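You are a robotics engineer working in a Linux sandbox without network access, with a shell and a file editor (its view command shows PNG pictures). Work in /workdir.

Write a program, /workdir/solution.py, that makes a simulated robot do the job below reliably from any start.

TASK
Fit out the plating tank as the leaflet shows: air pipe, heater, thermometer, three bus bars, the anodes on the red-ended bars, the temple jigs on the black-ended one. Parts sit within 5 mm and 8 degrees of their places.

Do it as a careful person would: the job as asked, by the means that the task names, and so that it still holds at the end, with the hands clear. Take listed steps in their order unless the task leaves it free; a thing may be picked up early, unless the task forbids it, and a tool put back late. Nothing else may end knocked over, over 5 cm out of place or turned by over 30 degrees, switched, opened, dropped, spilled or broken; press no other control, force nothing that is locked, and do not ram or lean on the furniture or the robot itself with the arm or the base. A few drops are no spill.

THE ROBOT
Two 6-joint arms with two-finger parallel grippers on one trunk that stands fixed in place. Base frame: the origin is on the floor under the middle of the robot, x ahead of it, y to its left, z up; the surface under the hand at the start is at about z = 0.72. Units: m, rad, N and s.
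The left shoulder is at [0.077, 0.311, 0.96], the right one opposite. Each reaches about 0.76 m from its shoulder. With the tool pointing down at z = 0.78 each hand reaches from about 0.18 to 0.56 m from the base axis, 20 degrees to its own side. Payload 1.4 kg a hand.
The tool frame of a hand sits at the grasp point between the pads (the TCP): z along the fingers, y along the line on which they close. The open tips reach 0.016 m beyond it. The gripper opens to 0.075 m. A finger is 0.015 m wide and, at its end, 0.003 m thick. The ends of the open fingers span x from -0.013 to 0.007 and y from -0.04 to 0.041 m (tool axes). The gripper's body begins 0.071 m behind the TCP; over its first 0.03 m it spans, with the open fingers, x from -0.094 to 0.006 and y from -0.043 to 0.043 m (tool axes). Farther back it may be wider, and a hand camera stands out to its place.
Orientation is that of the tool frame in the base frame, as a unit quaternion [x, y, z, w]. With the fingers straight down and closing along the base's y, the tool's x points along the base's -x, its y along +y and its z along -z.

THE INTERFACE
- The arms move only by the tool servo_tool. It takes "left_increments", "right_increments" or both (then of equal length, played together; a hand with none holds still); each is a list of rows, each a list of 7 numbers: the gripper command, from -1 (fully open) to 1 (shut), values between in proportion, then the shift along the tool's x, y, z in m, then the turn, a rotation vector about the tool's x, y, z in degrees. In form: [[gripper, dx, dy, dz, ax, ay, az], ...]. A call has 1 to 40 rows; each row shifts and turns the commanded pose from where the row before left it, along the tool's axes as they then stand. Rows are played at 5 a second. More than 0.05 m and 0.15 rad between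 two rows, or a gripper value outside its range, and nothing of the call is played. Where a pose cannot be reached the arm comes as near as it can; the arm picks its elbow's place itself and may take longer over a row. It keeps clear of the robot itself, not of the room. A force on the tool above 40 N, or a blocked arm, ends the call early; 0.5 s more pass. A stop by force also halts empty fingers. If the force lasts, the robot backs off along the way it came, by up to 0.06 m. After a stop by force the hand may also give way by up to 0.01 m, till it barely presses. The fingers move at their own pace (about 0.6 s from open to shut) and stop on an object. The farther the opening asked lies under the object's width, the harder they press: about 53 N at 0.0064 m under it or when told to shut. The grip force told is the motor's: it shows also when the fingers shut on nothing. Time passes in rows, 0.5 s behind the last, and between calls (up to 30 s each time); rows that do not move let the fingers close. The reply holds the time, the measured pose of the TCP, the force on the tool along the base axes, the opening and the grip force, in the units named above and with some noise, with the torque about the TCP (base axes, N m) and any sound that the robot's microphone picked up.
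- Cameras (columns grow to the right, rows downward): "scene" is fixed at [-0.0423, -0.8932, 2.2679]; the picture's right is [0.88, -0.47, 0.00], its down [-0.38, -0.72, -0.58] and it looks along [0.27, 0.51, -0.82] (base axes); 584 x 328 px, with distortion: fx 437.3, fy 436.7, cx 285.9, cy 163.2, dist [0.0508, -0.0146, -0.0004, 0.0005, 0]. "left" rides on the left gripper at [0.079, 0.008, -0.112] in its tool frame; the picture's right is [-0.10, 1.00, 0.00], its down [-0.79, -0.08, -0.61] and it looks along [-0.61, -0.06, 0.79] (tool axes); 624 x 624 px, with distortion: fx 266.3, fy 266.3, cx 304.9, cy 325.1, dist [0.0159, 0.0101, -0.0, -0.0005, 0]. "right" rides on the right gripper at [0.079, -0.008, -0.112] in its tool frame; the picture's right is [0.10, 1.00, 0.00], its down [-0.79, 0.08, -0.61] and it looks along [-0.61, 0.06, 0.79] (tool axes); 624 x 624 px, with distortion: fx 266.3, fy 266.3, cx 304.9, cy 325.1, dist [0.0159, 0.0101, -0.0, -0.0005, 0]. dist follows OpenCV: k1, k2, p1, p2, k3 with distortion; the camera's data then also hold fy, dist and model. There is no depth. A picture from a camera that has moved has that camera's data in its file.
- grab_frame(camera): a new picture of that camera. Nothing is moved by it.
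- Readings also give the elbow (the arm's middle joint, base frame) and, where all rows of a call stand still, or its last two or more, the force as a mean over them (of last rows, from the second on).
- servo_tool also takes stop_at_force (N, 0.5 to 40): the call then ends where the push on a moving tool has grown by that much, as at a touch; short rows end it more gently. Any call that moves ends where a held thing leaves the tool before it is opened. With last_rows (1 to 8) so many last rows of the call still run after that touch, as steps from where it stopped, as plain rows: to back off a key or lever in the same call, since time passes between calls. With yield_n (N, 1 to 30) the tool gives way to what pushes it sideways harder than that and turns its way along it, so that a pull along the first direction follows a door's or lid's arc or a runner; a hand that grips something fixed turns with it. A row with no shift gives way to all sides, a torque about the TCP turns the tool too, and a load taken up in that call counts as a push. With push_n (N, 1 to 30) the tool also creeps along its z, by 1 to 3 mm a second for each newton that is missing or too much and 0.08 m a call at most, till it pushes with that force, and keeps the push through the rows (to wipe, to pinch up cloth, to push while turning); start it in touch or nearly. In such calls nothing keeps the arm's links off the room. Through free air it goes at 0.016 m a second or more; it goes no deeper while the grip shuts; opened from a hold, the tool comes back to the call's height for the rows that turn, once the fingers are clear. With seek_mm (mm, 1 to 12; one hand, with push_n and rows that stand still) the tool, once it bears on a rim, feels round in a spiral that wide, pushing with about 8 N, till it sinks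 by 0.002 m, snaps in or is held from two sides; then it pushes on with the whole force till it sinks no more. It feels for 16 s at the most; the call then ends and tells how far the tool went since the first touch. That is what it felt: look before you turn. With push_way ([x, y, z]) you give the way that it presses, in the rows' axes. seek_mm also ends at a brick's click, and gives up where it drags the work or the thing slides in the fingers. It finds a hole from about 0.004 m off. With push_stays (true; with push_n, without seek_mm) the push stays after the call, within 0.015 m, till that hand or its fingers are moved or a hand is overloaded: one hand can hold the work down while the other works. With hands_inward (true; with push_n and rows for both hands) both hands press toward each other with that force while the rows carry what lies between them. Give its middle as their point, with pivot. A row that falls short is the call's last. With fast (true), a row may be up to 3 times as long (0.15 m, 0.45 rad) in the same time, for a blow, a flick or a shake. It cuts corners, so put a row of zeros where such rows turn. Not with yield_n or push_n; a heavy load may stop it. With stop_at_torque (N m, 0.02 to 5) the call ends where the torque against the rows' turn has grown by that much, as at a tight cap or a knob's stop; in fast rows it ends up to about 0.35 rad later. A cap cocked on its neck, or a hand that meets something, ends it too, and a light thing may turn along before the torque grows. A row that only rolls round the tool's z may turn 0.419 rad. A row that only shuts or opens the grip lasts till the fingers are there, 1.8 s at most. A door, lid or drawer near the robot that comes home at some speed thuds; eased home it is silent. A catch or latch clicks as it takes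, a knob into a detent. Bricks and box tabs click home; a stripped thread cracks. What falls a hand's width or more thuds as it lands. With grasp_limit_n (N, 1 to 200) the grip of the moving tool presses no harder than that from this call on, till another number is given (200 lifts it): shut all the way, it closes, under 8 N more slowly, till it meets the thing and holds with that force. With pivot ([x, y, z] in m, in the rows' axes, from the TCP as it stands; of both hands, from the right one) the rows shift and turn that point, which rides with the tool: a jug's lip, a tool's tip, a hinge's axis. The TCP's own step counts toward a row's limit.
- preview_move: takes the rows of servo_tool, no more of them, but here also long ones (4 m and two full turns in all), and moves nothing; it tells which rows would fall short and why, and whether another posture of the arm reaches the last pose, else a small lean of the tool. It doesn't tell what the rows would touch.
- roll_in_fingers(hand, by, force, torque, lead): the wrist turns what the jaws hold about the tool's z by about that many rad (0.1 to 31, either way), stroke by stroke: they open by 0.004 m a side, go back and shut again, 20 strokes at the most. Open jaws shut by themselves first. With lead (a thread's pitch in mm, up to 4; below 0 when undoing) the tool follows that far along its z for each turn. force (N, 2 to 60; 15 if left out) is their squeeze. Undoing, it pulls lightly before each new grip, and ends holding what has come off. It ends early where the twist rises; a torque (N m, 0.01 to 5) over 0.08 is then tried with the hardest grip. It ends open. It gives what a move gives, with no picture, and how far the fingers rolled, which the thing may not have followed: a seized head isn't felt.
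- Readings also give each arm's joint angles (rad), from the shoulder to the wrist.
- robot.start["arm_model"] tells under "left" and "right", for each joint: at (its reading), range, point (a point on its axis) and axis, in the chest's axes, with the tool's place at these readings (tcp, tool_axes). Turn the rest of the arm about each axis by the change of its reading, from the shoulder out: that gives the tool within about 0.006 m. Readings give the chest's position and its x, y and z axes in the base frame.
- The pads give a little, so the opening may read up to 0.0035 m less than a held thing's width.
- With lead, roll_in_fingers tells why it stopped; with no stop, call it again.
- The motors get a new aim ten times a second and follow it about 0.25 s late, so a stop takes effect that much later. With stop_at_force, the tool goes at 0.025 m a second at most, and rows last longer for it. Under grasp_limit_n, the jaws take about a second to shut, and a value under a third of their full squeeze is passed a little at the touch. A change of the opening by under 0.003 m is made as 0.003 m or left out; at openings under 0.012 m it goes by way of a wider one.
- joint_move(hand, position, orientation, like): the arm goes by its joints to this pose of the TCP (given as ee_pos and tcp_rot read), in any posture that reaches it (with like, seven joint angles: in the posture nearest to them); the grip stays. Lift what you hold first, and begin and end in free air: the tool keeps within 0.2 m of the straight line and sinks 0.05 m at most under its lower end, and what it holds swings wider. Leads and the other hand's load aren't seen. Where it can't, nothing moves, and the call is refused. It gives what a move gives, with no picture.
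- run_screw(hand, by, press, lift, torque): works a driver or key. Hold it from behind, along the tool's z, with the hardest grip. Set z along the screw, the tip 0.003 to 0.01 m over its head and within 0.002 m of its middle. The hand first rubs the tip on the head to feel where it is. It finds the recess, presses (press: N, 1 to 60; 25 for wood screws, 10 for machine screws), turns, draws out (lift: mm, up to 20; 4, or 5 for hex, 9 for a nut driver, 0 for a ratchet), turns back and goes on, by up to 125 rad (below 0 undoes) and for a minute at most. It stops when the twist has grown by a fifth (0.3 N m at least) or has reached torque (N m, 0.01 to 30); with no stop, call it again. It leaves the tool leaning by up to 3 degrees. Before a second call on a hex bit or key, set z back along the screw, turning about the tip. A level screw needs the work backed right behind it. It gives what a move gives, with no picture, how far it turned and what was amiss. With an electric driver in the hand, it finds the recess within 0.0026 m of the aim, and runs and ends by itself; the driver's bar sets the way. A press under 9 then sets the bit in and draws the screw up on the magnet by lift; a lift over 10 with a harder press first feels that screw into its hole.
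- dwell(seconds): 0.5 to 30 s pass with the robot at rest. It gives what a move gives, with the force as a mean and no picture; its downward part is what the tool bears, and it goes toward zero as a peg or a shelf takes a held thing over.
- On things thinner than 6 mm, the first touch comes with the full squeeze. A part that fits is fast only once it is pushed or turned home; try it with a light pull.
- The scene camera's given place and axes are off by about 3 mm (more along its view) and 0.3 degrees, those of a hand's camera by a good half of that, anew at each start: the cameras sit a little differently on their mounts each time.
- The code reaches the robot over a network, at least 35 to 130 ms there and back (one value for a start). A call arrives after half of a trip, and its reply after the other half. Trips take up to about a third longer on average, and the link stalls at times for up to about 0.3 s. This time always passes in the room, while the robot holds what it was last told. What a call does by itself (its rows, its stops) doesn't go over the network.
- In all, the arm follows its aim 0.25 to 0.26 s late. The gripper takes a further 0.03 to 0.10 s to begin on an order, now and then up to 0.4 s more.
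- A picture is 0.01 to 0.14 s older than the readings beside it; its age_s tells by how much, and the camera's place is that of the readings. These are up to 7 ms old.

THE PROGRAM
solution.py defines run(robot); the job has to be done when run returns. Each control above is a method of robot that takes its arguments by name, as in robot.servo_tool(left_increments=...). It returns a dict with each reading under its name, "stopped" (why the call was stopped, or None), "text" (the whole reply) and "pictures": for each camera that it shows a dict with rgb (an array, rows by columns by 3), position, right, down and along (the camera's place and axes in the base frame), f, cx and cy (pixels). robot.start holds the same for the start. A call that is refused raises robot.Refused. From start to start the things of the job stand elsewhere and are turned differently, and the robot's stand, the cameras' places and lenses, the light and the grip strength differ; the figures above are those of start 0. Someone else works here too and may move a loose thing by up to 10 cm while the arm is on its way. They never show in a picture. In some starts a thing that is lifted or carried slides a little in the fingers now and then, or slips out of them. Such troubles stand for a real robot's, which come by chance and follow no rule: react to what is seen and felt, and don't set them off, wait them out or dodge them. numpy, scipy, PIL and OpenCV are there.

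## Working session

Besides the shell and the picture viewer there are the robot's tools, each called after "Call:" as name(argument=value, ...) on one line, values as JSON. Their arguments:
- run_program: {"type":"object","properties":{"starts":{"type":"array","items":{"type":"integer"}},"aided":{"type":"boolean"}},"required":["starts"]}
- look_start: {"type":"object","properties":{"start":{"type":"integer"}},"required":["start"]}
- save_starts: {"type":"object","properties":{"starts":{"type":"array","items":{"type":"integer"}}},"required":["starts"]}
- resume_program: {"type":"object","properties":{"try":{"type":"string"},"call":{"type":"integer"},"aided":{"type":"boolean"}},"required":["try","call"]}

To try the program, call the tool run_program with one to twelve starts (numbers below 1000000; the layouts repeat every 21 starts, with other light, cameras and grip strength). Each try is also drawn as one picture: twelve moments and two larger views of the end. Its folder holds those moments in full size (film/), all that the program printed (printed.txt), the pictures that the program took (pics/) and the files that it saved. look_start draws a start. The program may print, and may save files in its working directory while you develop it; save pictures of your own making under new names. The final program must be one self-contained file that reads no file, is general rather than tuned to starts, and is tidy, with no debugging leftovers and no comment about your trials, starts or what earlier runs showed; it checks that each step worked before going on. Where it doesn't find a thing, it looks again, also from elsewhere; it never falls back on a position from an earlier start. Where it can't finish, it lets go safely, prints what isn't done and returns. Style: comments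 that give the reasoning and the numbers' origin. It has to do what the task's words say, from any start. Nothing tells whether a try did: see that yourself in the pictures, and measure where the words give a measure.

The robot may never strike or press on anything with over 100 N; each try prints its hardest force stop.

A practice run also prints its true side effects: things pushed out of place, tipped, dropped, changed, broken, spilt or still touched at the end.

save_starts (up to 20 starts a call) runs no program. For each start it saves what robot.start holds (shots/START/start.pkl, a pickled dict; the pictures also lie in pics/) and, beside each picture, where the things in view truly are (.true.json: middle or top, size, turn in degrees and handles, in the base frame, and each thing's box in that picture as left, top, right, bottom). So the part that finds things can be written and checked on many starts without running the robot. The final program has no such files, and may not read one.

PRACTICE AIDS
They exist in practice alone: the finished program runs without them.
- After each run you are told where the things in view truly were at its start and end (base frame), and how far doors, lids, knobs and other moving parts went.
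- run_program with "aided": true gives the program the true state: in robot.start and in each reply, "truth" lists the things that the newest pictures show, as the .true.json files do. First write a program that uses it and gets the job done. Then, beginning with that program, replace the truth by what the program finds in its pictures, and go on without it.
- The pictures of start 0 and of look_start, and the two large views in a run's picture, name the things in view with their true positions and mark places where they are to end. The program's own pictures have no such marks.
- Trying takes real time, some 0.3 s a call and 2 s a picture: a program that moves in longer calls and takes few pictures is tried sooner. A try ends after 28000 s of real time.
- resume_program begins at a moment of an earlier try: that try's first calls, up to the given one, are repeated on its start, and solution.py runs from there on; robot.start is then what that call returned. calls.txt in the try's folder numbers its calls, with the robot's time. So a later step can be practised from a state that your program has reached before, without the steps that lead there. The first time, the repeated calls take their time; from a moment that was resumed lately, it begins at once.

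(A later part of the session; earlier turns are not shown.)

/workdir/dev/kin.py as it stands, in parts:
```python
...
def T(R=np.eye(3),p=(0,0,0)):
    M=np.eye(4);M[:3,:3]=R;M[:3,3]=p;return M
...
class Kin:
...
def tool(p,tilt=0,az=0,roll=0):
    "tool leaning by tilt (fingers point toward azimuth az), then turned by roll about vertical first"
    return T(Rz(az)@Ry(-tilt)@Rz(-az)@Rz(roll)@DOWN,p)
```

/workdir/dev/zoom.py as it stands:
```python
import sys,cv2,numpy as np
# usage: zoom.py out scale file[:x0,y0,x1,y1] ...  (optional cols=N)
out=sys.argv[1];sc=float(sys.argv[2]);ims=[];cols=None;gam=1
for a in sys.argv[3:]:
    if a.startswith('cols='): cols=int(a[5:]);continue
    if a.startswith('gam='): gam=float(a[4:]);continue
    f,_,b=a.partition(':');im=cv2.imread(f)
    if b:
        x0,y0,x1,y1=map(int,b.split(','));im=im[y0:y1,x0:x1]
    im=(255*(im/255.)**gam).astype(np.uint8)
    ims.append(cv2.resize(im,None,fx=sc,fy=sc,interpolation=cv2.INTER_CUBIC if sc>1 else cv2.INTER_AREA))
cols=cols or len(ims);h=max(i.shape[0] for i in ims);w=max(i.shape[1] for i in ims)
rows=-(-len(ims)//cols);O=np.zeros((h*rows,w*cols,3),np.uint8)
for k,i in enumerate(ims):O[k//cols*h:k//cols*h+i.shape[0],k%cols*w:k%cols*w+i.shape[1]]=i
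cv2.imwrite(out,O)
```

View /workdir/v/a.png

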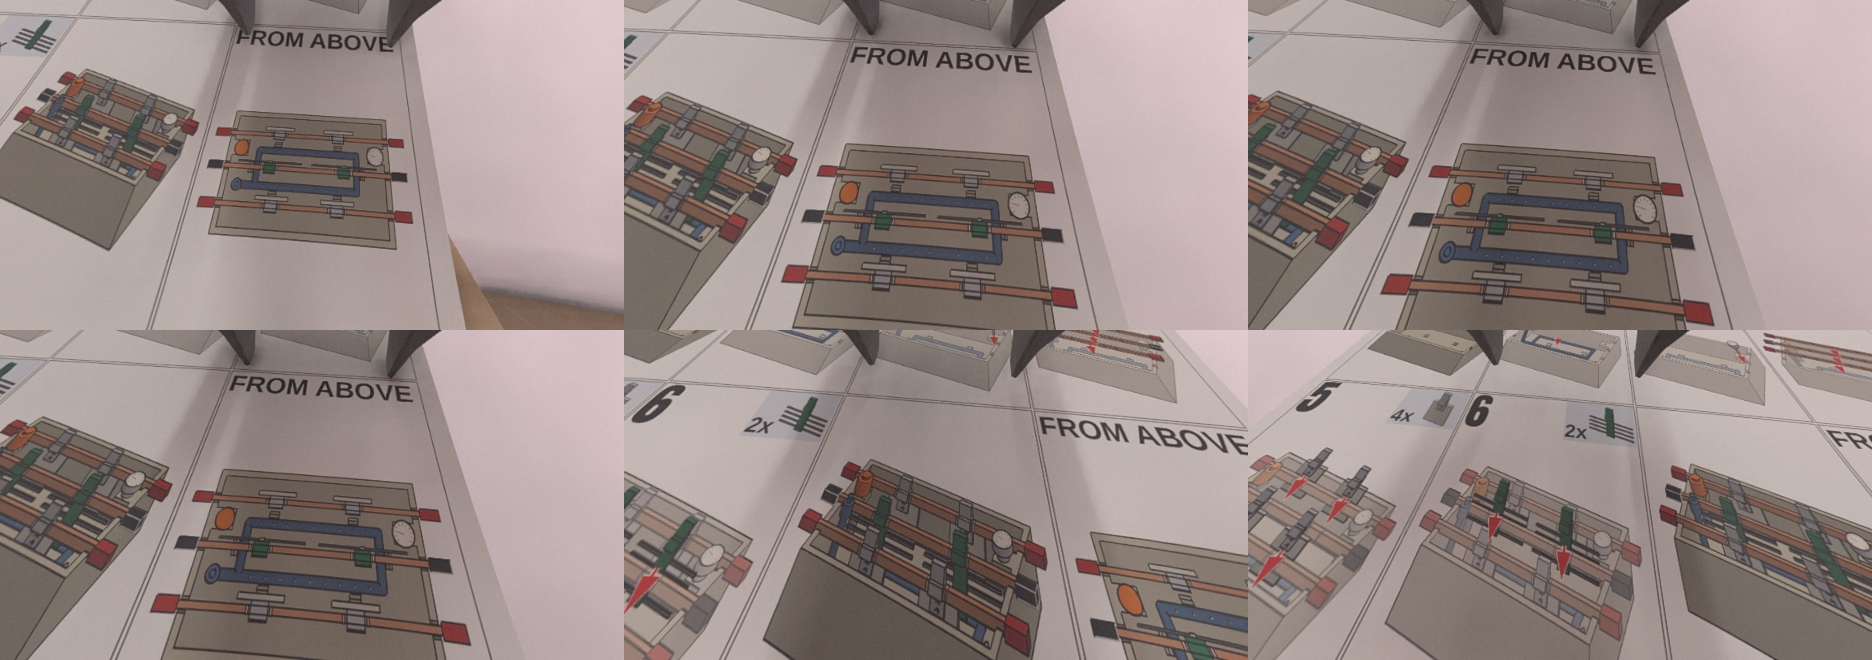

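```bash
cd /workdir; cat > dev/t4.py <<'E'
import cv2,numpy as np
K=np.array([[266.3,0,304.9],[0,266.3,325.1],[0,0,1]]);D=np.array([0.0159,0.0101,0,-0.0005,0])
im=cv2.imread('m/lf3.png')
# tank outer corners, in the upright crop
c=np.array([[223,470-330],[412.5,484-330],[426,668-330],[174,648-330]],float)
c=np.array([[623-x,329-y] for x,y in c])
u=cv2.undistortPoints(c[:,None],K,D)[:,0]
S=5.0
dst=np.array([[-133,-83],[133,-83],[133,83],[-133,83]],float)*S+[850,450]
im0=cv2.imread('m/lf0.png')
c0=np.array([[237.5,110.5],[385,120.5],[396,248.5],[208.5,234]]);c0=np.array([[623-x,329-y] for x,y in c0])
def rect(im,c):
    u=cv2.undistortPoints(c[:,None],K,D)[:,0]
    H=cv2.getPerspectiveTransform(dst.astype('f4'),u.astype('f4'))
    X,Y=np.meshgrid(np.arange(1700),np.arange(900));P=np.stack([X,Y,np.ones_like(X)],-1)@H.T
    P=P/P[...,2:];r2=P[...,0]**2+P[...,1]**2;k=1+D[0]*r2+D[1]*r2*r2
    x,y=P[...,0],P[...,1]
    mx=(x*k+D[3]*(r2+2*x*x))*266.3+304.9;my=(y*k+2*D[3]*x*y)*266.3+325.1
    return cv2.remap(im,mx.astype('f4'),my.astype('f4'),cv2.INTER_CUBIC,borderMode=cv2.BORDER_REPLICATE)
a=rect(im0,c0);acc=[]
for n in ['lf3']:
    b=rect(im,c)
    W=np.eye(3,dtype='f4')
    g=lambda i:cv2.resize(cv2.cvtColor(i,cv2.COLOR_BGR2GRAY),None,fx=.25,fy=.25,interpolation=cv2.INTER_AREA)
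    _,W=cv2.findTransformECC(g(a),g(b),W,cv2.MOTION_HOMOGRAPHY)
    Sx=np.diag([4,4,1.]);b=cv2.warpPerspective(b,Sx@W@np.linalg.inv(Sx),(1700,900),flags=cv2.WARP_INVERSE_MAP|cv2.INTER_CUBIC)
o=np.clip((b-20.)*1.7,0,255).astype(np.uint8)
for x in range(-160,161,20):
    cv2.line(o,(int(850+x*S),0),(int(850+x*S),14),(0,0,0),1);cv2.putText(o,str(x),(int(850+x*S)-14,28),0,0.45,(0,0,0))
for y in range(-80,81,20):
    cv2.line(o,(0,int(450+y*S)),(14,int(450+y*S)),(0,0,0),1);cv2.putText(o,str(-y),(16,int(450+y*S)+4),0,0.45,(0,0,0))
cv2.imwrite('v/plan.png',o)
E
python3 dev/t4.py; python3 -c "
import cv2,numpy as np
g=lambda i:(255*(i/255.)**0.7).astype(np.uint8)
f=lambda n:g(cv2.imread('m/'+n+'.png'))[:400][::-1,::-1]
ims=[f(n) for n in ['tk0','tk3','tk4','jg0','jg4','pp2','an2','an4','ht1']]
cv2.imwrite('v/a.png',np.vstack([np.hstack(ims[i:i+3]) for i in (0,3,6)]))
"
```

```text
(no output)
```

View /workdir/v/plan.png

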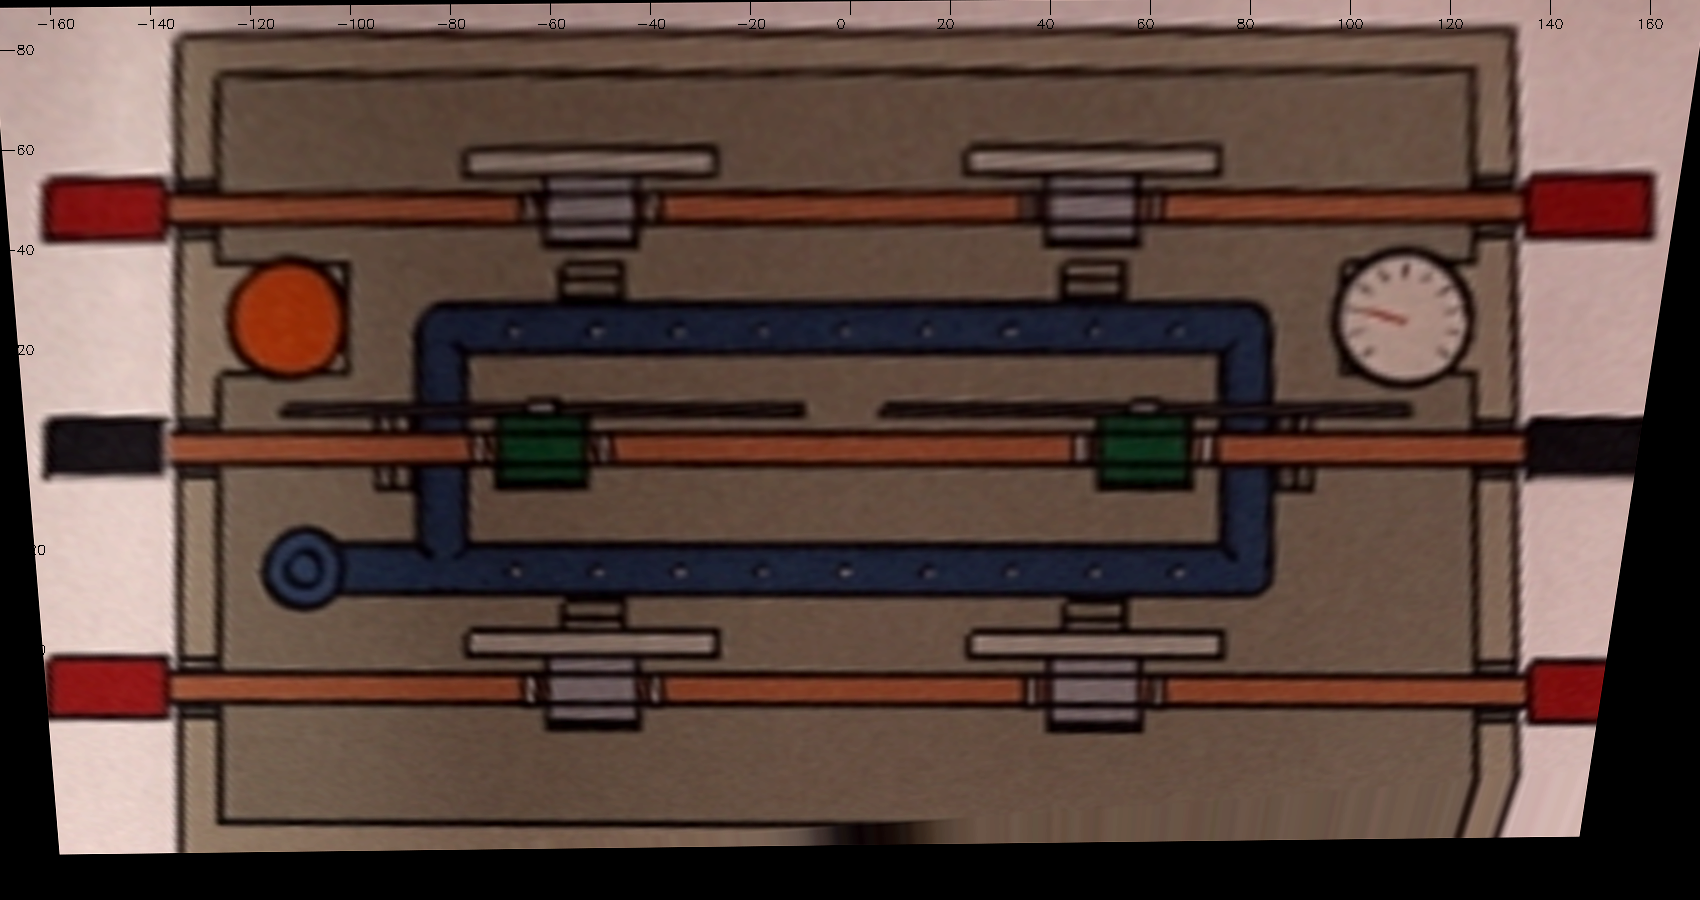

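View /workdir/v/a.png

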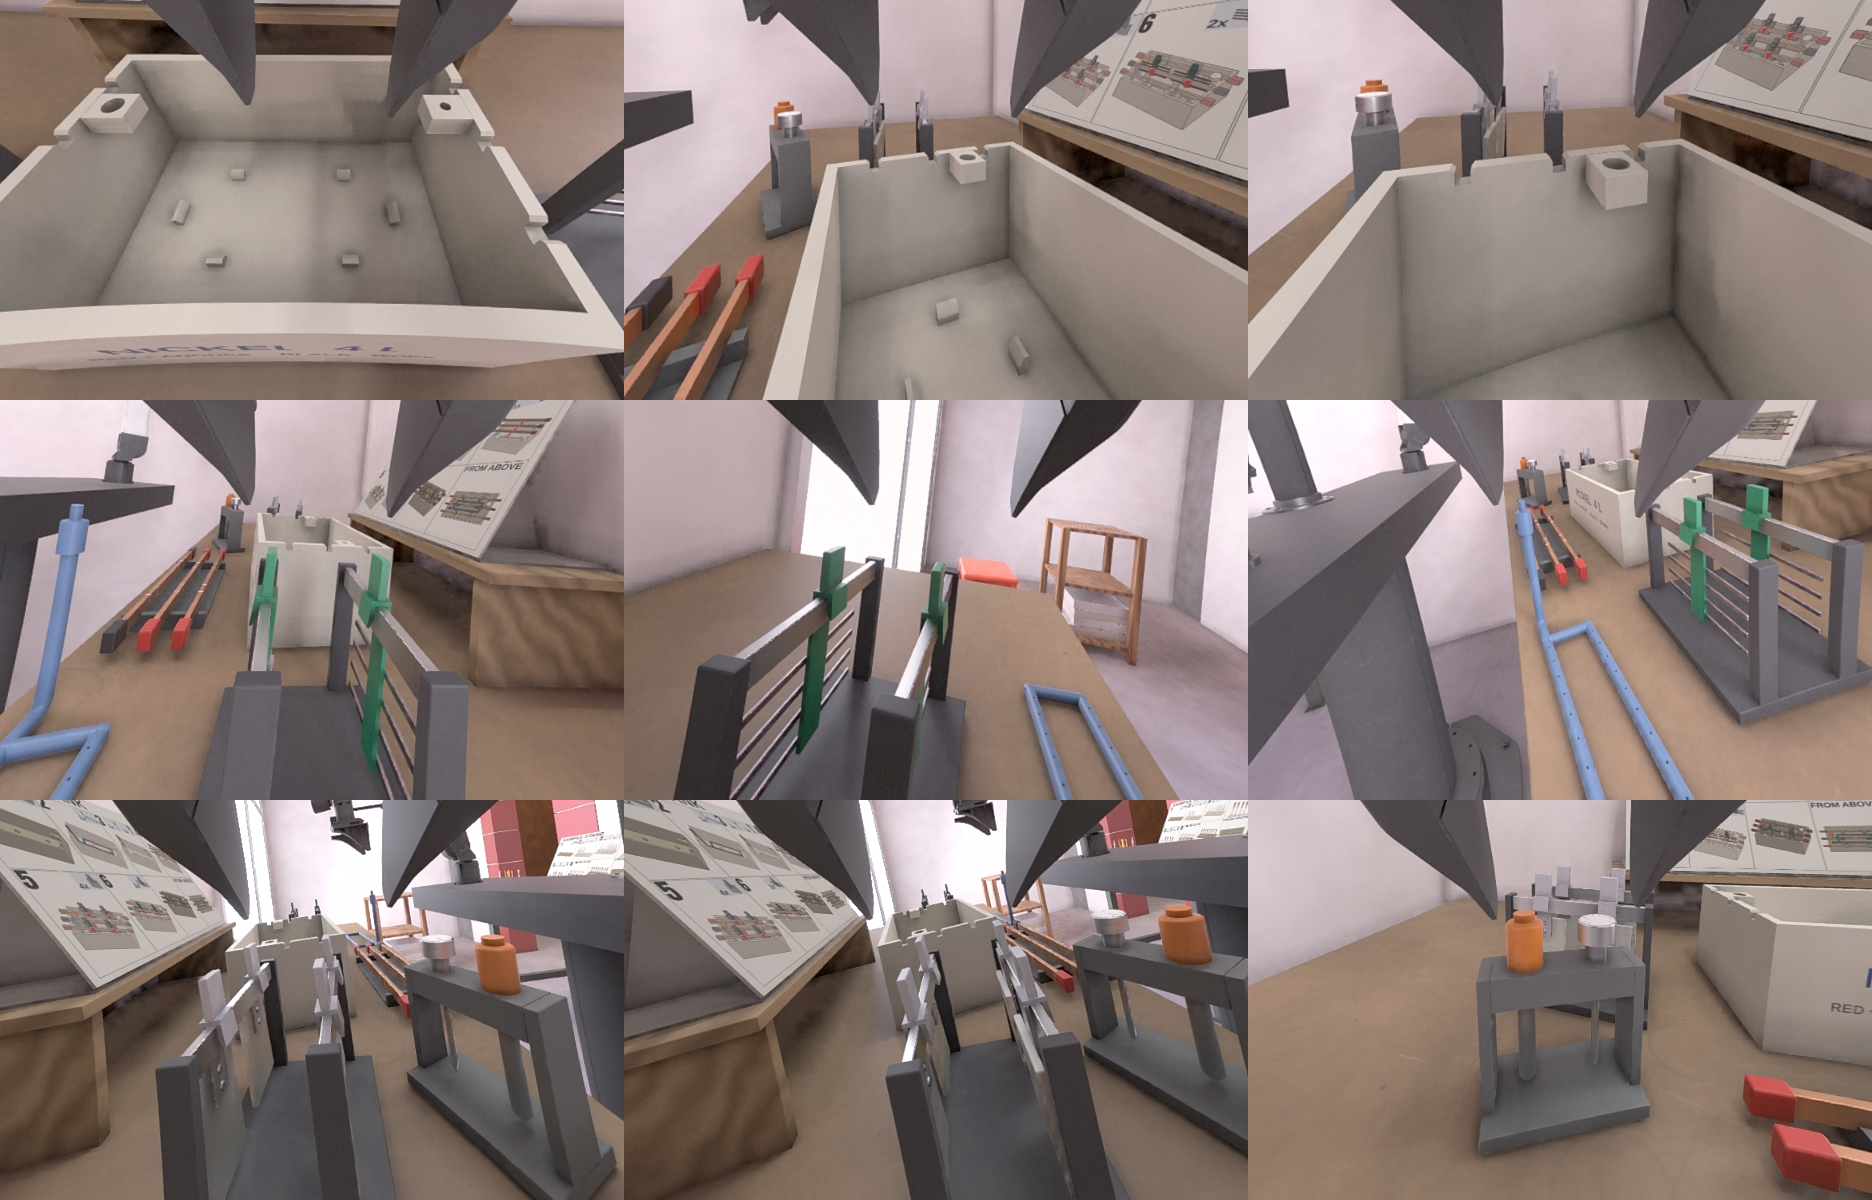

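```bash
cd /workdir
python3 -c "
import cv2,numpy as np
g=lambda i:(255*(i/255.)**0.8).astype(np.uint8)
def f(n,x,y,w=120,h=100,s=5):
    i=g(cv2.imread('m/'+n+'.png'))[:400][::-1,::-1]
    return cv2.resize(i[y:y+h,x:x+w],None,fx=s,fy=s,interpolation=cv2.INTER_CUBIC)
ims=[f('tk4',140,130),f('tk4',290,125),f('tk0',480,180),f('jg0',320,140),f('jg4',160,140),f('an2',160,160),f('an2',400,120),f('ht1',245,95,144,120,25/6),f('jg0',20,90)]
cv2.imwrite('v/a.png',np.vstack([np.hstack(ims[i:i+3]) for i in (0,3,6)]))
"
```

```text
(no output)
```

View /workdir/v/a.png

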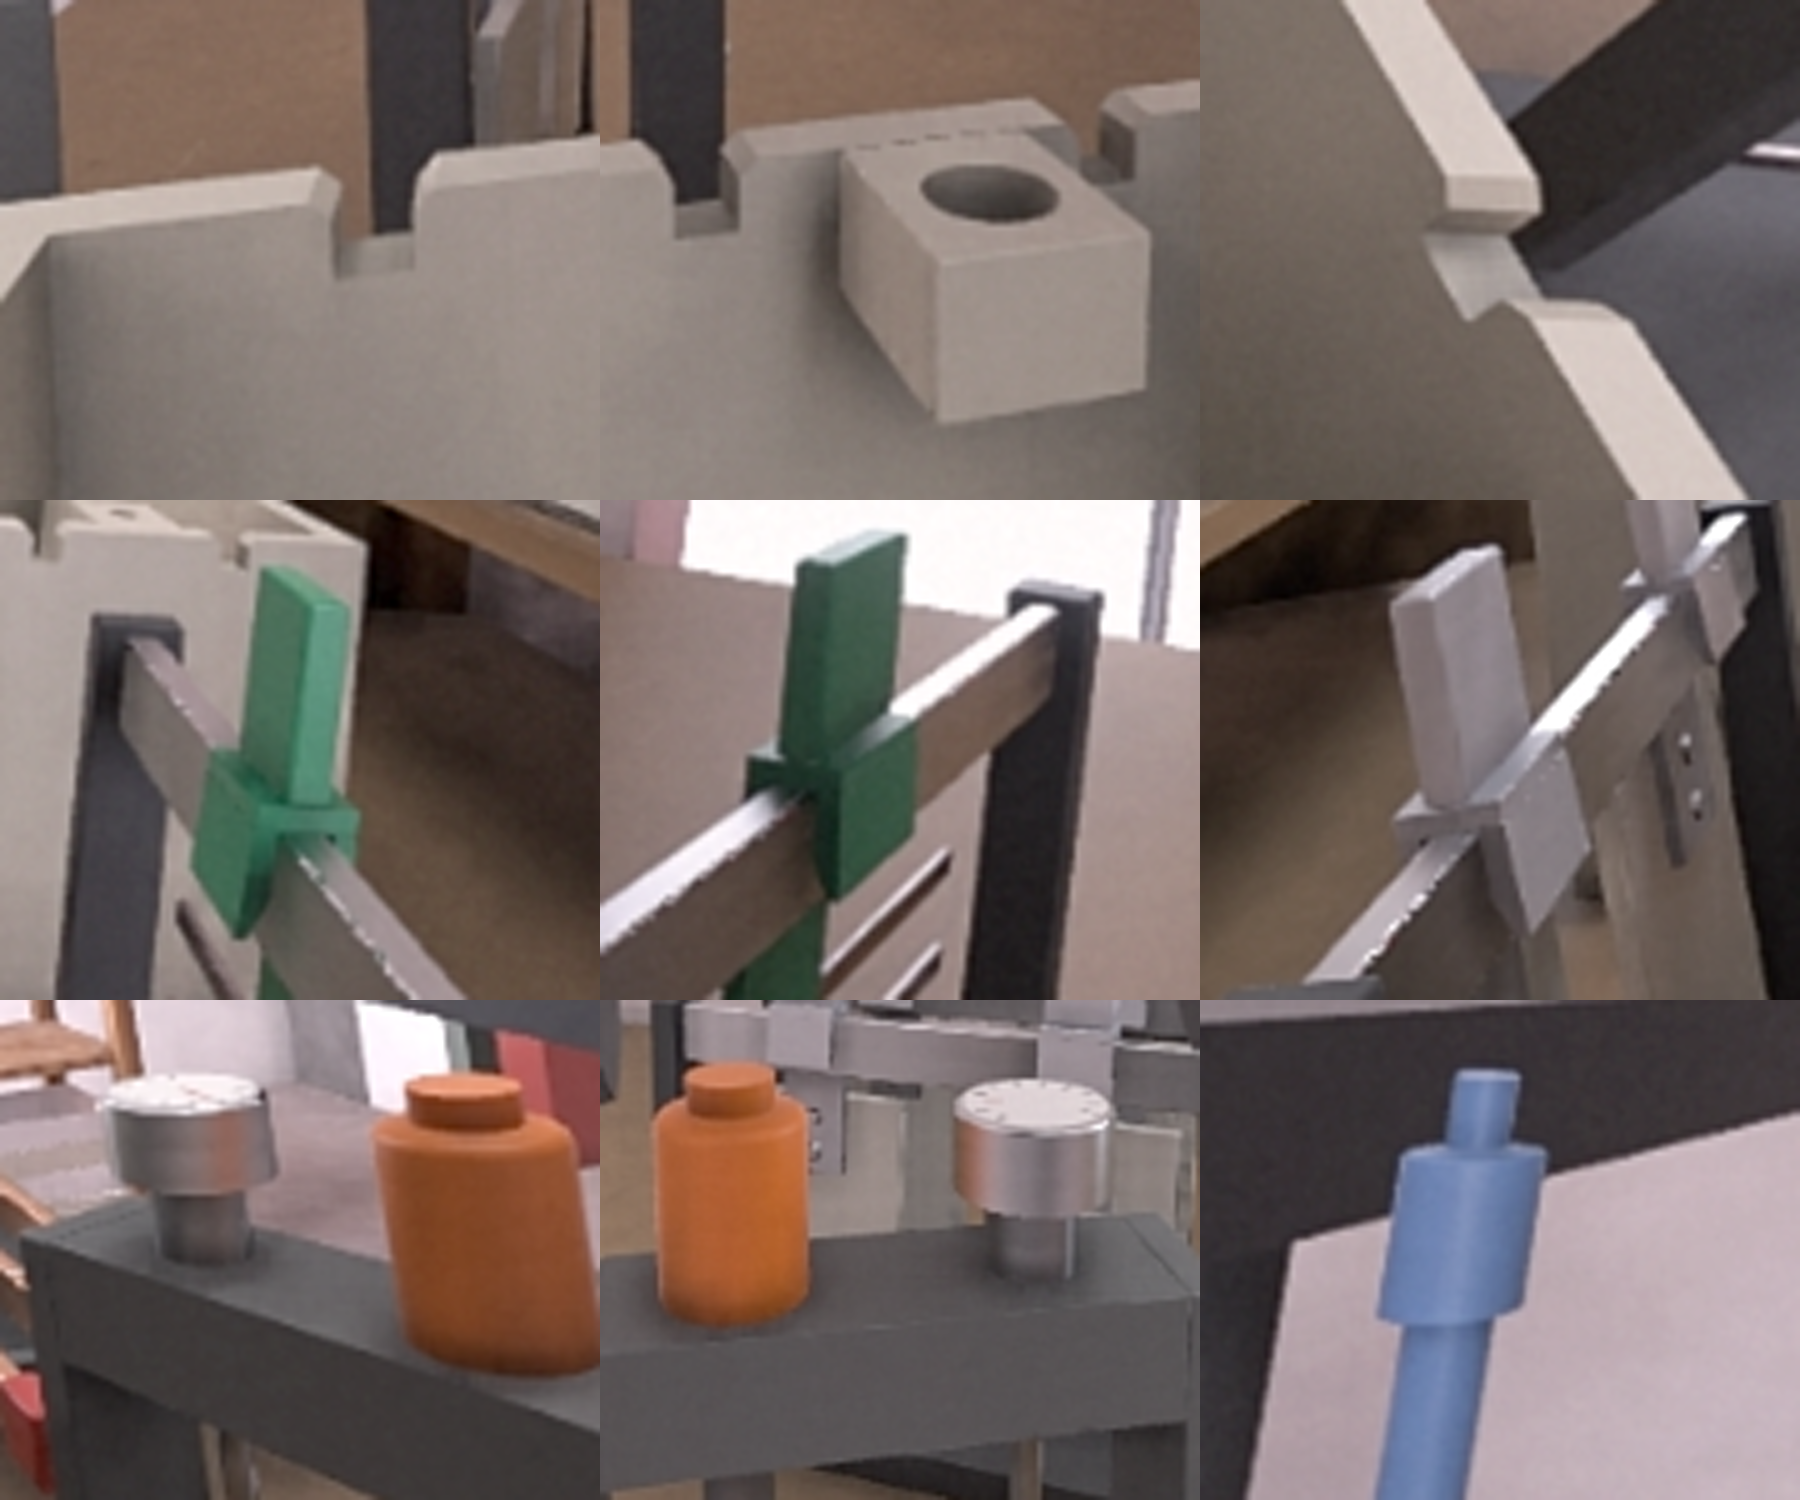

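```bash
cd /workdir; cat > dev/explore3.py <<'E'
import pickle,time
def pose(r,s): return T(Rot.from_quat(r[s+'_tcp_rot']).as_matrix(),r[s+'_ee_pos'])
def run(robot):
    np.set_printoptions(precision=2,suppress=True,linewidth=160)
    log=[]
    K={s:Kin(robot.start,s) for s in ['left','right']}
    def go(side,G):
        r=robot.joint_move(hand=side,position=G[:3,3].tolist(),orientation=Rot.from_matrix(G[:3,:3]).as_quat().tolist())
        return robot.dwell(seconds=1.0)
    def pic(side,tag,r):
        log.append((tag,side,None,r,robot.grab_frame(camera=side)))
    def sv(side,rows,**k): return robot.servo_tool(**{side+'_increments':rows},**k)
    R='right';L='left'
    go(R,tool((0.55,-0.42,1.15),70));go(L,tool((0.55,0.42,1.15),70))
    for s in (R,L):
        for g in (-1,-0.4,0.2,0.6,1):
            sv(s,[[g,0,0,0,0,0,0]]*5);r=robot.dwell(seconds=0.5);pic(s,f'g{s[0]}{g}',r);print(s,g,r[s+'_grip_width'],r[s+'_grasp_force'])
    sv(L,[[-1,0,0,0,0,0,0]]*3);sv(R,[[0.6,0,0,0,0,0,0]]*3)
    go(L,tool((0.45,0.12,1.06),60,-80,-80))
    for i,G in enumerate([tool((0.52,-0.10,1.0),40),tool((0.46,-0.12,0.97),20,90,90),tool((0.45,-0.12,0.97),0,0,-50)]):
        try: r=go(R,G);pic(L,f'see{i}',r)
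        except robot.Refused as x: print(x)
    go(L,tool((0.3,0.4,1.0),0));sv(R,[[-1,0,0,0,0,0,0]]*3)
    G=tool((0.56,-0.10,0.92),42)
    r=go(R,G);pic(R,'s0',r);C=G.copy()
    def rep(tag,r):
        M=pose(r,R);E=np.linalg.inv(G)@M
        print(tag,'t',r['clock'],'cmd',(np.linalg.inv(G)@C)[:3,3]*1e3,'meas',E[:3,3]*1e3,np.degrees(Rot.from_matrix(E[:3,:3]).as_rotvec()),'F',r[R+'_wrist_force'],r[R+'_joint angles'],r['stopped'])
    rep('start',r)
    n=0
    for d in [(0,0,0)]*3+[(0,1,0)]*5+[(0,-1,0)]*5+[(1,0,0)]*5+[(-1,0,0)]*5+[(0,0,1)]*5+[(0,0,-1)]*5+[(0,10,0),(0,-10,0),(10,0,0),(-10,0,0),(0,0,10),(0,0,-10)]:
        d=np.array(d)*1e-3;C=C@T(p=d)
        r=sv(R,[[-1,*d,0,0,0]]);rep('step',r)
        n+=1
        if n%5==3 or n>33:
            r=robot.dwell(seconds=0.6);rep('  dw',r);pic(R,f's{n}',r)
    pickle.dump((robot.start,log),open('log.pkl','wb'))
E
cat dev/kin.py dev/explore3.py > solution.py
```

```text
(no output)
```

Call:
run_program(starts=[16])

```text
start 16: the program ran to its end; ended at 107 s after 118 calls; force stops 0; side effects: none; picture: runs/006_start16/film.png
truly, at the start (base frame, m): plating tank middle [0.541, -0.099, 0.779], turned -88.0 degrees; air pipe middle [0.354, -0.392, 0.797], turned -86.0 degrees; rod heater middle [0.373, 0.219, 0.799], turned -68.0 degrees; stem thermometer middle [0.391, 0.172, 0.795], turned -68.0 degrees; red-ended bus bar middle [0.362, -0.09, 0.74], turned -88.0 degrees; black-ended bus bar middle [0.332, -0.091, 0.74], turned -88.0 degrees; red-ended bus bar middle [0.392, -0.089, 0.74], turned -88.0 degrees; nickel anode middle [0.496, 0.24, 0.805], turned -98.0 degrees; nickel anode middle [0.486, 0.167, 0.805], turned -98.0 degrees; nickel anode middle [0.566, 0.231, 0.805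], turned -98.0 degrees; nickel anode middle [0.555, 0.157, 0.805], turned -98.0 degrees; temple jig middle [0.473, -0.376, 0.805], turned -92.0 degrees; temple jig middle [0.543, -0.378, 0.805], turned -92.0 degrees; bar rest middle [0.362, -0.09, 0.729], turned -88.0 degrees; heater holder middle [0.382, 0.196, 0.772], turned -68.0 degrees; jig stand middle [0.508, -0.377, 0.78], turned -92.0 degrees
truly, at the end (base frame, m): plating tank middle [0.541, -0.099, 0.779], turned -88.0 degrees; air pipe middle [0.354, -0.392, 0.797], turned -86.0 degrees; rod heater middle [0.373, 0.219, 0.799], turned -68.0 degrees; stem thermometer middle [0.391, 0.172, 0.795], turned -68.0 degrees; red-ended bus bar middle [0.362, -0.09, 0.74], turned -88.0 degrees; black-ended bus bar middle [0.332, -0.091, 0.74], turned -88.0 degrees; red-ended bus bar middle [0.392, -0.089, 0.74], turned -88.0 degrees; nickel anode middle [0.496, 0.24, 0.805], turned -98.0 degrees; nickel anode middle [0.486, 0.167, 0.805], turned -98.0 degrees; nickel anode middle [0.566, 0.231, 0.805], turned -98.0 degrees; nickel anode middle [0.555, 0.157, 0.805], turned -98.0 degrees; temple jig middle [0.473, -0.376, 0.805], turned -92.0 degrees; temple jig middle [0.543, -0.378, 0.805], turned -92.0 degrees; plating tank leaflet middle [0.791, -0.07, 0.973], turned -90.0 degrees; bar rest middle [0.362, -0.09, 0.729], turned -88.0 degrees; jig stand middle [0.508, -0.377, 0.78], turned -92.0 degrees
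, 1.379, 0.454, 1.859, 0.346] None
step t 90.5 cmd [0. 0. 3.] meas [-1.67  1.1   2.18] [-0.26 -0.45  0.59] F [4.5, 2.3, 1.3] [0.442, 0.618, 0.0, 1.379, 0.454, 1.859, 0.346] None
step t 91.4 cmd [0. 0. 2.] meas [-1.53  1.1   2.19] [-0.26 -0.45  0.59] F [3.0, 1.8, 1.7] [0.442, 0.618, 0.0, 1.379, 0.454, 1.859, 0.346] None
step t 92.2 cmd [0. 0. 1.] meas [-1.73  1.1   1.96] [-0.26 -0.45  0.59] F [2.8, 1.9, 0.3] [0.442, 0.616, 0.0, 1.379, 0.454, 1.859, 0.346] None
step t 93.0 cmd [0. 0. 0.] meas [-1.3   0.9   1.84] [-0.26 -0.31  0.59] F [8.3, 3.6, -0.1] [0.442, 0.616, 0.0, 1.381, 0.454, 1.859, 0.346] None
  dw t 94.2 cmd [0. 0. 0.] meas [-1.3   0.9   1.84] [-0.26 -0.31  0.59] F [7.7, 3.5, -1.2] [0.442, 0.614, 0.0, 1.381, 0.454, 1.859, 0.346] None
step t 95.2 cmd [ 0. 10.  0.] meas [-2.91 11.9  -1.29] [-0.87 -0.56 -0.03] F [-7.5, -5.7, -1.4] [0.461, 0.623, 0.0, 1.356, 0.468, 1.862, 0.347] None
  dw t 96.3 cmd [ 0. 10.  0.] meas [-2.34 11.4  -1.26] [-0.77 -0.45 -0.07] F [-6.9, -4.7, -1.8] [0.461, 0.625, 0.0, 1.354, 0.471, 1.864, 0.349] None
step t 97.3 cmd [0. 0. 0.] meas [3.28 0.2  2.3 ] [0.19 0.53 0.17] F [8.8, 5.3, -0.3] [0.443, 0.62, 0.0, 1.379, 0.471, 1.862, 0.347] None
  dw t 98.5 cmd [0. 0. 0.] meas [ 3.29 -0.3   2.01] [0.19 0.53 0.17] F [8.5, 5.3, 0.7] [0.443, 0.618, 0.0, 1.381, 0.471, 1.862, 0.346] None
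step t 99.4 cmd [10.  0.  0.] meas [14.32 -1.3   0.96] [ 0.21  1.04 -0.08] F [8.0, 4.5, 0.1] [0.449, 0.597, 0.0, 1.436, 0.445, 1.864, 0.347] None
  dw t 100.6 cmd [10.  0.  0.] meas [12.88 -0.5   1.45] [ 0.11  0.63 -0.04] F [7.4, 3.8, -0.2] [0.449, 0.597, 0.0, 1.44, 0.436, 1.864, 0.347] None
step t 101.6 cmd [0. 0. 0.] meas [-3.56  1.4  -0.97] [-0.33 -1.07  0.74] F [-8.2, -3.9, -1.1] [0.443, 0.604, 0.0, 1.391, 0.443, 1.862, 0.346] None
  dw t 102.8 cmd [0. 0. 0.] meas [-1.87  0.6  -0.74] [-0.12 -0.71  0.66] F [-8.0, -3.2, -1.0] [0.443, 0.604, 0.0, 1.391, 0.45, 1.862, 0.346] None
step t 103.7 cmd [ 0.  0. 10.] meas [ 0.51 -1.2   9.09] [ 0.25 -0.09  0.64] F [-8.6, -4.1, -0.6] [0.436, 0.635, 0.0, 1.372, 0.449, 1.862, 0.344] None
  dw t 104.9 cmd [ 0.  0. 10.] meas [ 0.3  -1.3   9.15] [ 0.21 -0.2   0.53] F [-7.2, -3.4, -0.7] [0.436, 0.637, 0.0, 1.372, 0.449, 1.862, 0.342] None
step t 105.8 cmd [0. 0. 0.] meas [-0.65  0.3   3.01] [ 0.06 -0.45  0.47] F [8.3, 4.3, 0.1] [0.442, 0.618, 0.0, 1.382, 0.45, 1.862, 0.342] None
  dw t 107.0 cmd [0. 0. 0.] meas [-0.3   0.1   2.96] [ 0.06 -0.31  0.47] F [7.6, 4.4, -0.6] [0.442, 0.618, 0.0, 1.384, 0.45, 1.862, 0.342] None
```

```bash
cd /workdir; cut -c1-125 runs/006_start16/printed.txt | head -50 | sed 's/  */ /g'; cat > dev/t5.py <<'E'
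import pickle,sys,cv2;sys.path.insert(0,'dev')
from kin import *
st,log=pickle.load(open('runs/006_start16/log.pkl','rb'))
for tag,side,G,r,f in log:
    cv2.imwrite(f'm/{tag}.png',f['pictures'][side]['rgb'][...,::-1])
ims=[(255*(cv2.imread(f'm/{n}.png')[::-1,::-1]/255.)**0.6).astype(np.uint8) for n in ['gr-1','gr0.2','gr1','see0','see1','see2']]
cv2.imwrite('v/a.png',np.vstack([np.hstack(ims[:3]),np.hstack(ims[3:])]))
E
python3 dev/t5.py
```

```text
right -1 0.0749 0.1
right -0.4 0.0528 0.1
right 0.2 0.03 0.1
right 0.6 0.0148 0.1
right 1 0.0 38.5
left -1 0.0749 0.0
left -0.4 0.0528 0.1
left 0.2 0.03 0.1
left 0.6 0.0148 0.2
left 1 0.0 38.2
start t 58.1 cmd [0. 0. 0.] meas [4.48 0.9 0.94] [-0.39 0.89 0.27] F [-0.1, 0.0, -1.7] [0.443, 0.614, 0.0, 1.384, 0.473, 1
step t 59.0 cmd [0. 0. 0.] meas [4.42 0.9 0.87] [-0.24 0.78 0.34] F [0.1, 1.0, -1.7] [0.443, 0.614, 0.0, 1.384, 0.473, 1.8
step t 59.8 cmd [0. 0. 0.] meas [4.34 1. 0.94] [-0.24 0.78 0.34] F [-0.1, 0.4, -1.8] [0.443, 0.614, 0.0, 1.384, 0.473, 1.
step t 60.6 cmd [0. 0. 0.] meas [4.27 1. 0.86] [-0.24 0.78 0.34] F [-0.2, 0.6, -1.7] [0.443, 0.614, 0.0, 1.384, 0.473, 1.
 dw t 61.8 cmd [0. 0. 0.] meas [4.21 1. 0.79] [-0.24 0.78 0.34] F [0.7, 0.9, -1.5] [0.443, 0.614, 0.0, 1.384, 0.473, 1.8
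step t 62.7 cmd [0. 1. 0.] meas [4.07 1. 0.78] [-0.24 0.78 0.34] F [0.3, 0.5, -0.3] [0.443, 0.614, 0.0, 1.384, 0.471, 1.8
step t 63.6 cmd [0. 2. 0.] meas [3.58 2.2 0.54] [-0.39 0.67 0.27] F [-3.8, -1.3, -2.3] [0.445, 0.616, 0.0, 1.381, 0.471, 1
step t 64.4 cmd [0. 3. 0.] meas [3.67 2.5 0.19] [-0.28 0.53 0.23] F [-1.7, -1.7, -1.7] [0.447, 0.614, 0.0, 1.381, 0.473, 1
step t 65.2 cmd [0. 4. 0.] meas [ 1.02 4. -0.51] [-0.39 0.27 0.27] F [-5.7, -3.5, -1.7] [0.449, 0.616, 0.0, 1.374, 0.473
step t 66.0 cmd [0. 5. 0.] meas [ 0.18 6. -0.7 ] [-0.53 0.06 0.21] F [-7.2, -5.2, -0.2] [0.452, 0.618, 0.0, 1.37, 0.473,
 dw t 67.2 cmd [0. 5. 0.] meas [ 0.1 6.1 -0.63] [-0.58 0.06 0.1 ] F [-7.4, -5.1, -0.5] [0.452, 0.618, 0.0, 1.368, 0.473
step t 68.1 cmd [0. 4. 0.] meas [ 0.04 5. -0.71] [-0.53 0.06 0.21] F [2.1, 0.9, 0.9] [0.45, 0.618, 0.0, 1.368, 0.473, 1.
step t 69.0 cmd [0. 3. 0.] meas [ 0.8 4.2 -0.45] [-0.39 0.16 0.27] F [2.5, 1.6, 2.0] [0.449, 0.618, 0.0, 1.372, 0.471, 1
step t 69.8 cmd [0. 2. 0.] meas [0.42 3. 0.16] [-0.35 0.16 0.38] F [1.5, 0.7, 1.9] [0.447, 0.618, 0.0, 1.372, 0.471, 1.85
step t 70.6 cmd [0. 1. 0.] meas [1.04 2.1 0.41] [-0.24 0.31 0.34] F [5.8, 3.3, 1.6] [0.445, 0.616, 0.0, 1.375, 0.471, 1.85
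step t 71.4 cmd [0. 0. 0.] meas [3.34 0.9 1.17] [-0.02 0.63 0.26] F [6.6, 4.2, 0.0] [0.445, 0.616, 0.0, 1.381, 0.471, 1.85
 dw t 72.6 cmd [0. 0. 0.] meas [2.85 0.2 1.07] [0.02 0.63 0.36] F [-2.1, -0.7, -1.3] [0.443, 0.616, 0.0, 1.381, 0.471, 1.85
step t 73.5 cmd [1. 0. 0.] meas [ 3.78 -0.2 0.91] [-0.02 0.67 0.25] F [7.7, 5.5, -0.2] [0.443, 0.616, 0.0, 1.384, 0.471, 
step t 74.3 cmd [2. 0. 0.] meas [5.58 0. 1.57] [-0.02 0.78 0.26] F [8.1, 4.7, -0.6] [0.443, 0.613, 0.0, 1.391, 0.468, 1.8
step t 75.1 cmd [ 3. 0. -0.] meas [ 6.36 -0.4 1.68] [0.12 0.67 0.32] F [8.2, 4.2, -0.6] [0.443, 0.611, 0.0, 1.398, 0.463, 
step t 75.9 cmd [ 4. 0. -0.] meas [ 7.77 -0.2 1.75] [-0.02 0.78 0.26] F [9.4, 5.4, -1.1] [0.445, 0.609, 0.0, 1.405, 0.45
step t 76.8 cmd [ 5. 0. -0.] meas [7.88 0.3 0.98] [-0.07 0.67 0.15] F [7.6, 4.4, 0.0] [0.447, 0.606, 0.0, 1.41, 0.456, 1.
 dw t 78.0 cmd [ 5. 0. -0.] meas [7.86 0. 1.4 ] [-0.02 0.67 0.25] F [7.3, 3.9, 0.2] [0.445, 0.606, 0.0, 1.41, 0.454, 1.
step t 78.9 cmd [ 4. 0. -0.] meas [ 7.79 -0.5 1.33] [-0.02 0.67 0.25] F [2.9, 3.1, -1.7] [0.445, 0.606, 0.0, 1.41, 0.454
step t 79.7 cmd [ 3. 0. -0.] meas [6.31 0.5 1.18] [-0.13 0.42 0.3 ] F [-3.5, -1.3, -2.6] [0.445, 0.606, 0.0, 1.407, 0.454
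step t 80.6 cmd [2. 0. 0.] meas [5.05 0.2 0.83] [-0.24 0.31 0.34] F [-0.5, 0.2, -2.2] [0.443, 0.606, 0.0, 1.403, 0.454, 1.
step t 81.4 cmd [1. 0. 0.] meas [1.69 0.8 0.09] [-0.26 -0.09 0.59] F [-5.7, -2.3, -2.1] [0.443, 0.607, 0.0, 1.396, 0.454, 1
step t 82.2 cmd [0. 0. 0.] meas [ 0.29 0.8 -0.13] [-0.26 -0.2 0.59] F [-4.9, -2.7, -2.3] [0.443, 0.607, 0.0, 1.393, 0.454
 dw t 83.5 cmd [0. 0. 0.] meas [-0.48 1. -0.24] [-0.37 -0.31 0.63] F [-5.2, -2.4, -1.8] [0.443, 0.607, 0.0, 1.391, 0.454
step t 84.4 cmd [0. 0. 1.] meas [-2.24 1.6 -0.54] [-0.37 -0.45 0.63] F [-7.7, -3.8, -1.6] [0.443, 0.607, 0.0, 1.386, 0.454
step t 85.2 cmd [0. 0. 2.] meas [-2.13 0.7 0.03] [-0.37 -0.45 0.63] F [-7.1, -3.3, -0.5] [0.442, 0.609, 0.0, 1.386, 0.454
step t 86.0 cmd [0. 0. 3.] meas [-2.74 1.1 0.85] [-0.33 -0.56 0.74] F [-8.3, -4.1, -2.3] [0.442, 0.613, 0.0, 1.379, 0.454
step t 86.8 cmd [0. 0. 4.] meas [-2.56 1.4 1.64] [-0.37 -0.56 0.63] F [-9.0, -3.1, -0.8] [0.442, 0.616, 0.0, 1.379, 0.454
step t 87.6 cmd [0. 0. 5.] meas [-1.61 1.3 2.39] [-0.26 -0.45 0.59] F [-3.9, -1.4, 1.4] [0.442, 0.618, 0.0, 1.379, 0.454,
 dw t 88.8 cmd [0. 0. 5.] meas [-1.55 1.3 2.47] [-0.26 -0.45 0.59] F [-3.1, -2.3, 0.9] [0.442, 0.618, 0.0, 1.379, 0.454,
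step t 89.8 cmd [0. 0. 4.] meas [-1.61 1.2 2.39] [-0.26 -0.45 0.59] F [-3.3, -1.3, 0.9] [0.442, 0.618, 0.0, 1.379, 0.454,
step t 90.5 cmd [0. 0. 3.] meas [-1.67 1.1 2.18] [-0.26 -0.45 0.59] F [4.5, 2.3, 1.3] [0.442, 0.618, 0.0, 1.379, 0.454, 1
step t 91.4 cmd [0. 0. 2.] meas [-1.53 1.1 2.19] [-0.26 -0.45 0.59] F [3.0, 1.8, 1.7] [0.442, 0.618, 0.0, 1.379, 0.454, 1
step t 92.2 cmd [0. 0. 1.] meas [-1.73 1.1 1.96] [-0.26 -0.45 0.59] F [2.8, 1.9, 0.3] [0.442, 0.616, 0.0, 1.379, 0.454, 1
step t 93.0 cmd [0. 0. 0.] meas [-1.3 0.9 1.84] [-0.26 -0.31 0.59] F [8.3, 3.6, -0.1] [0.442, 0.616, 0.0, 1.381, 0.454, 
```

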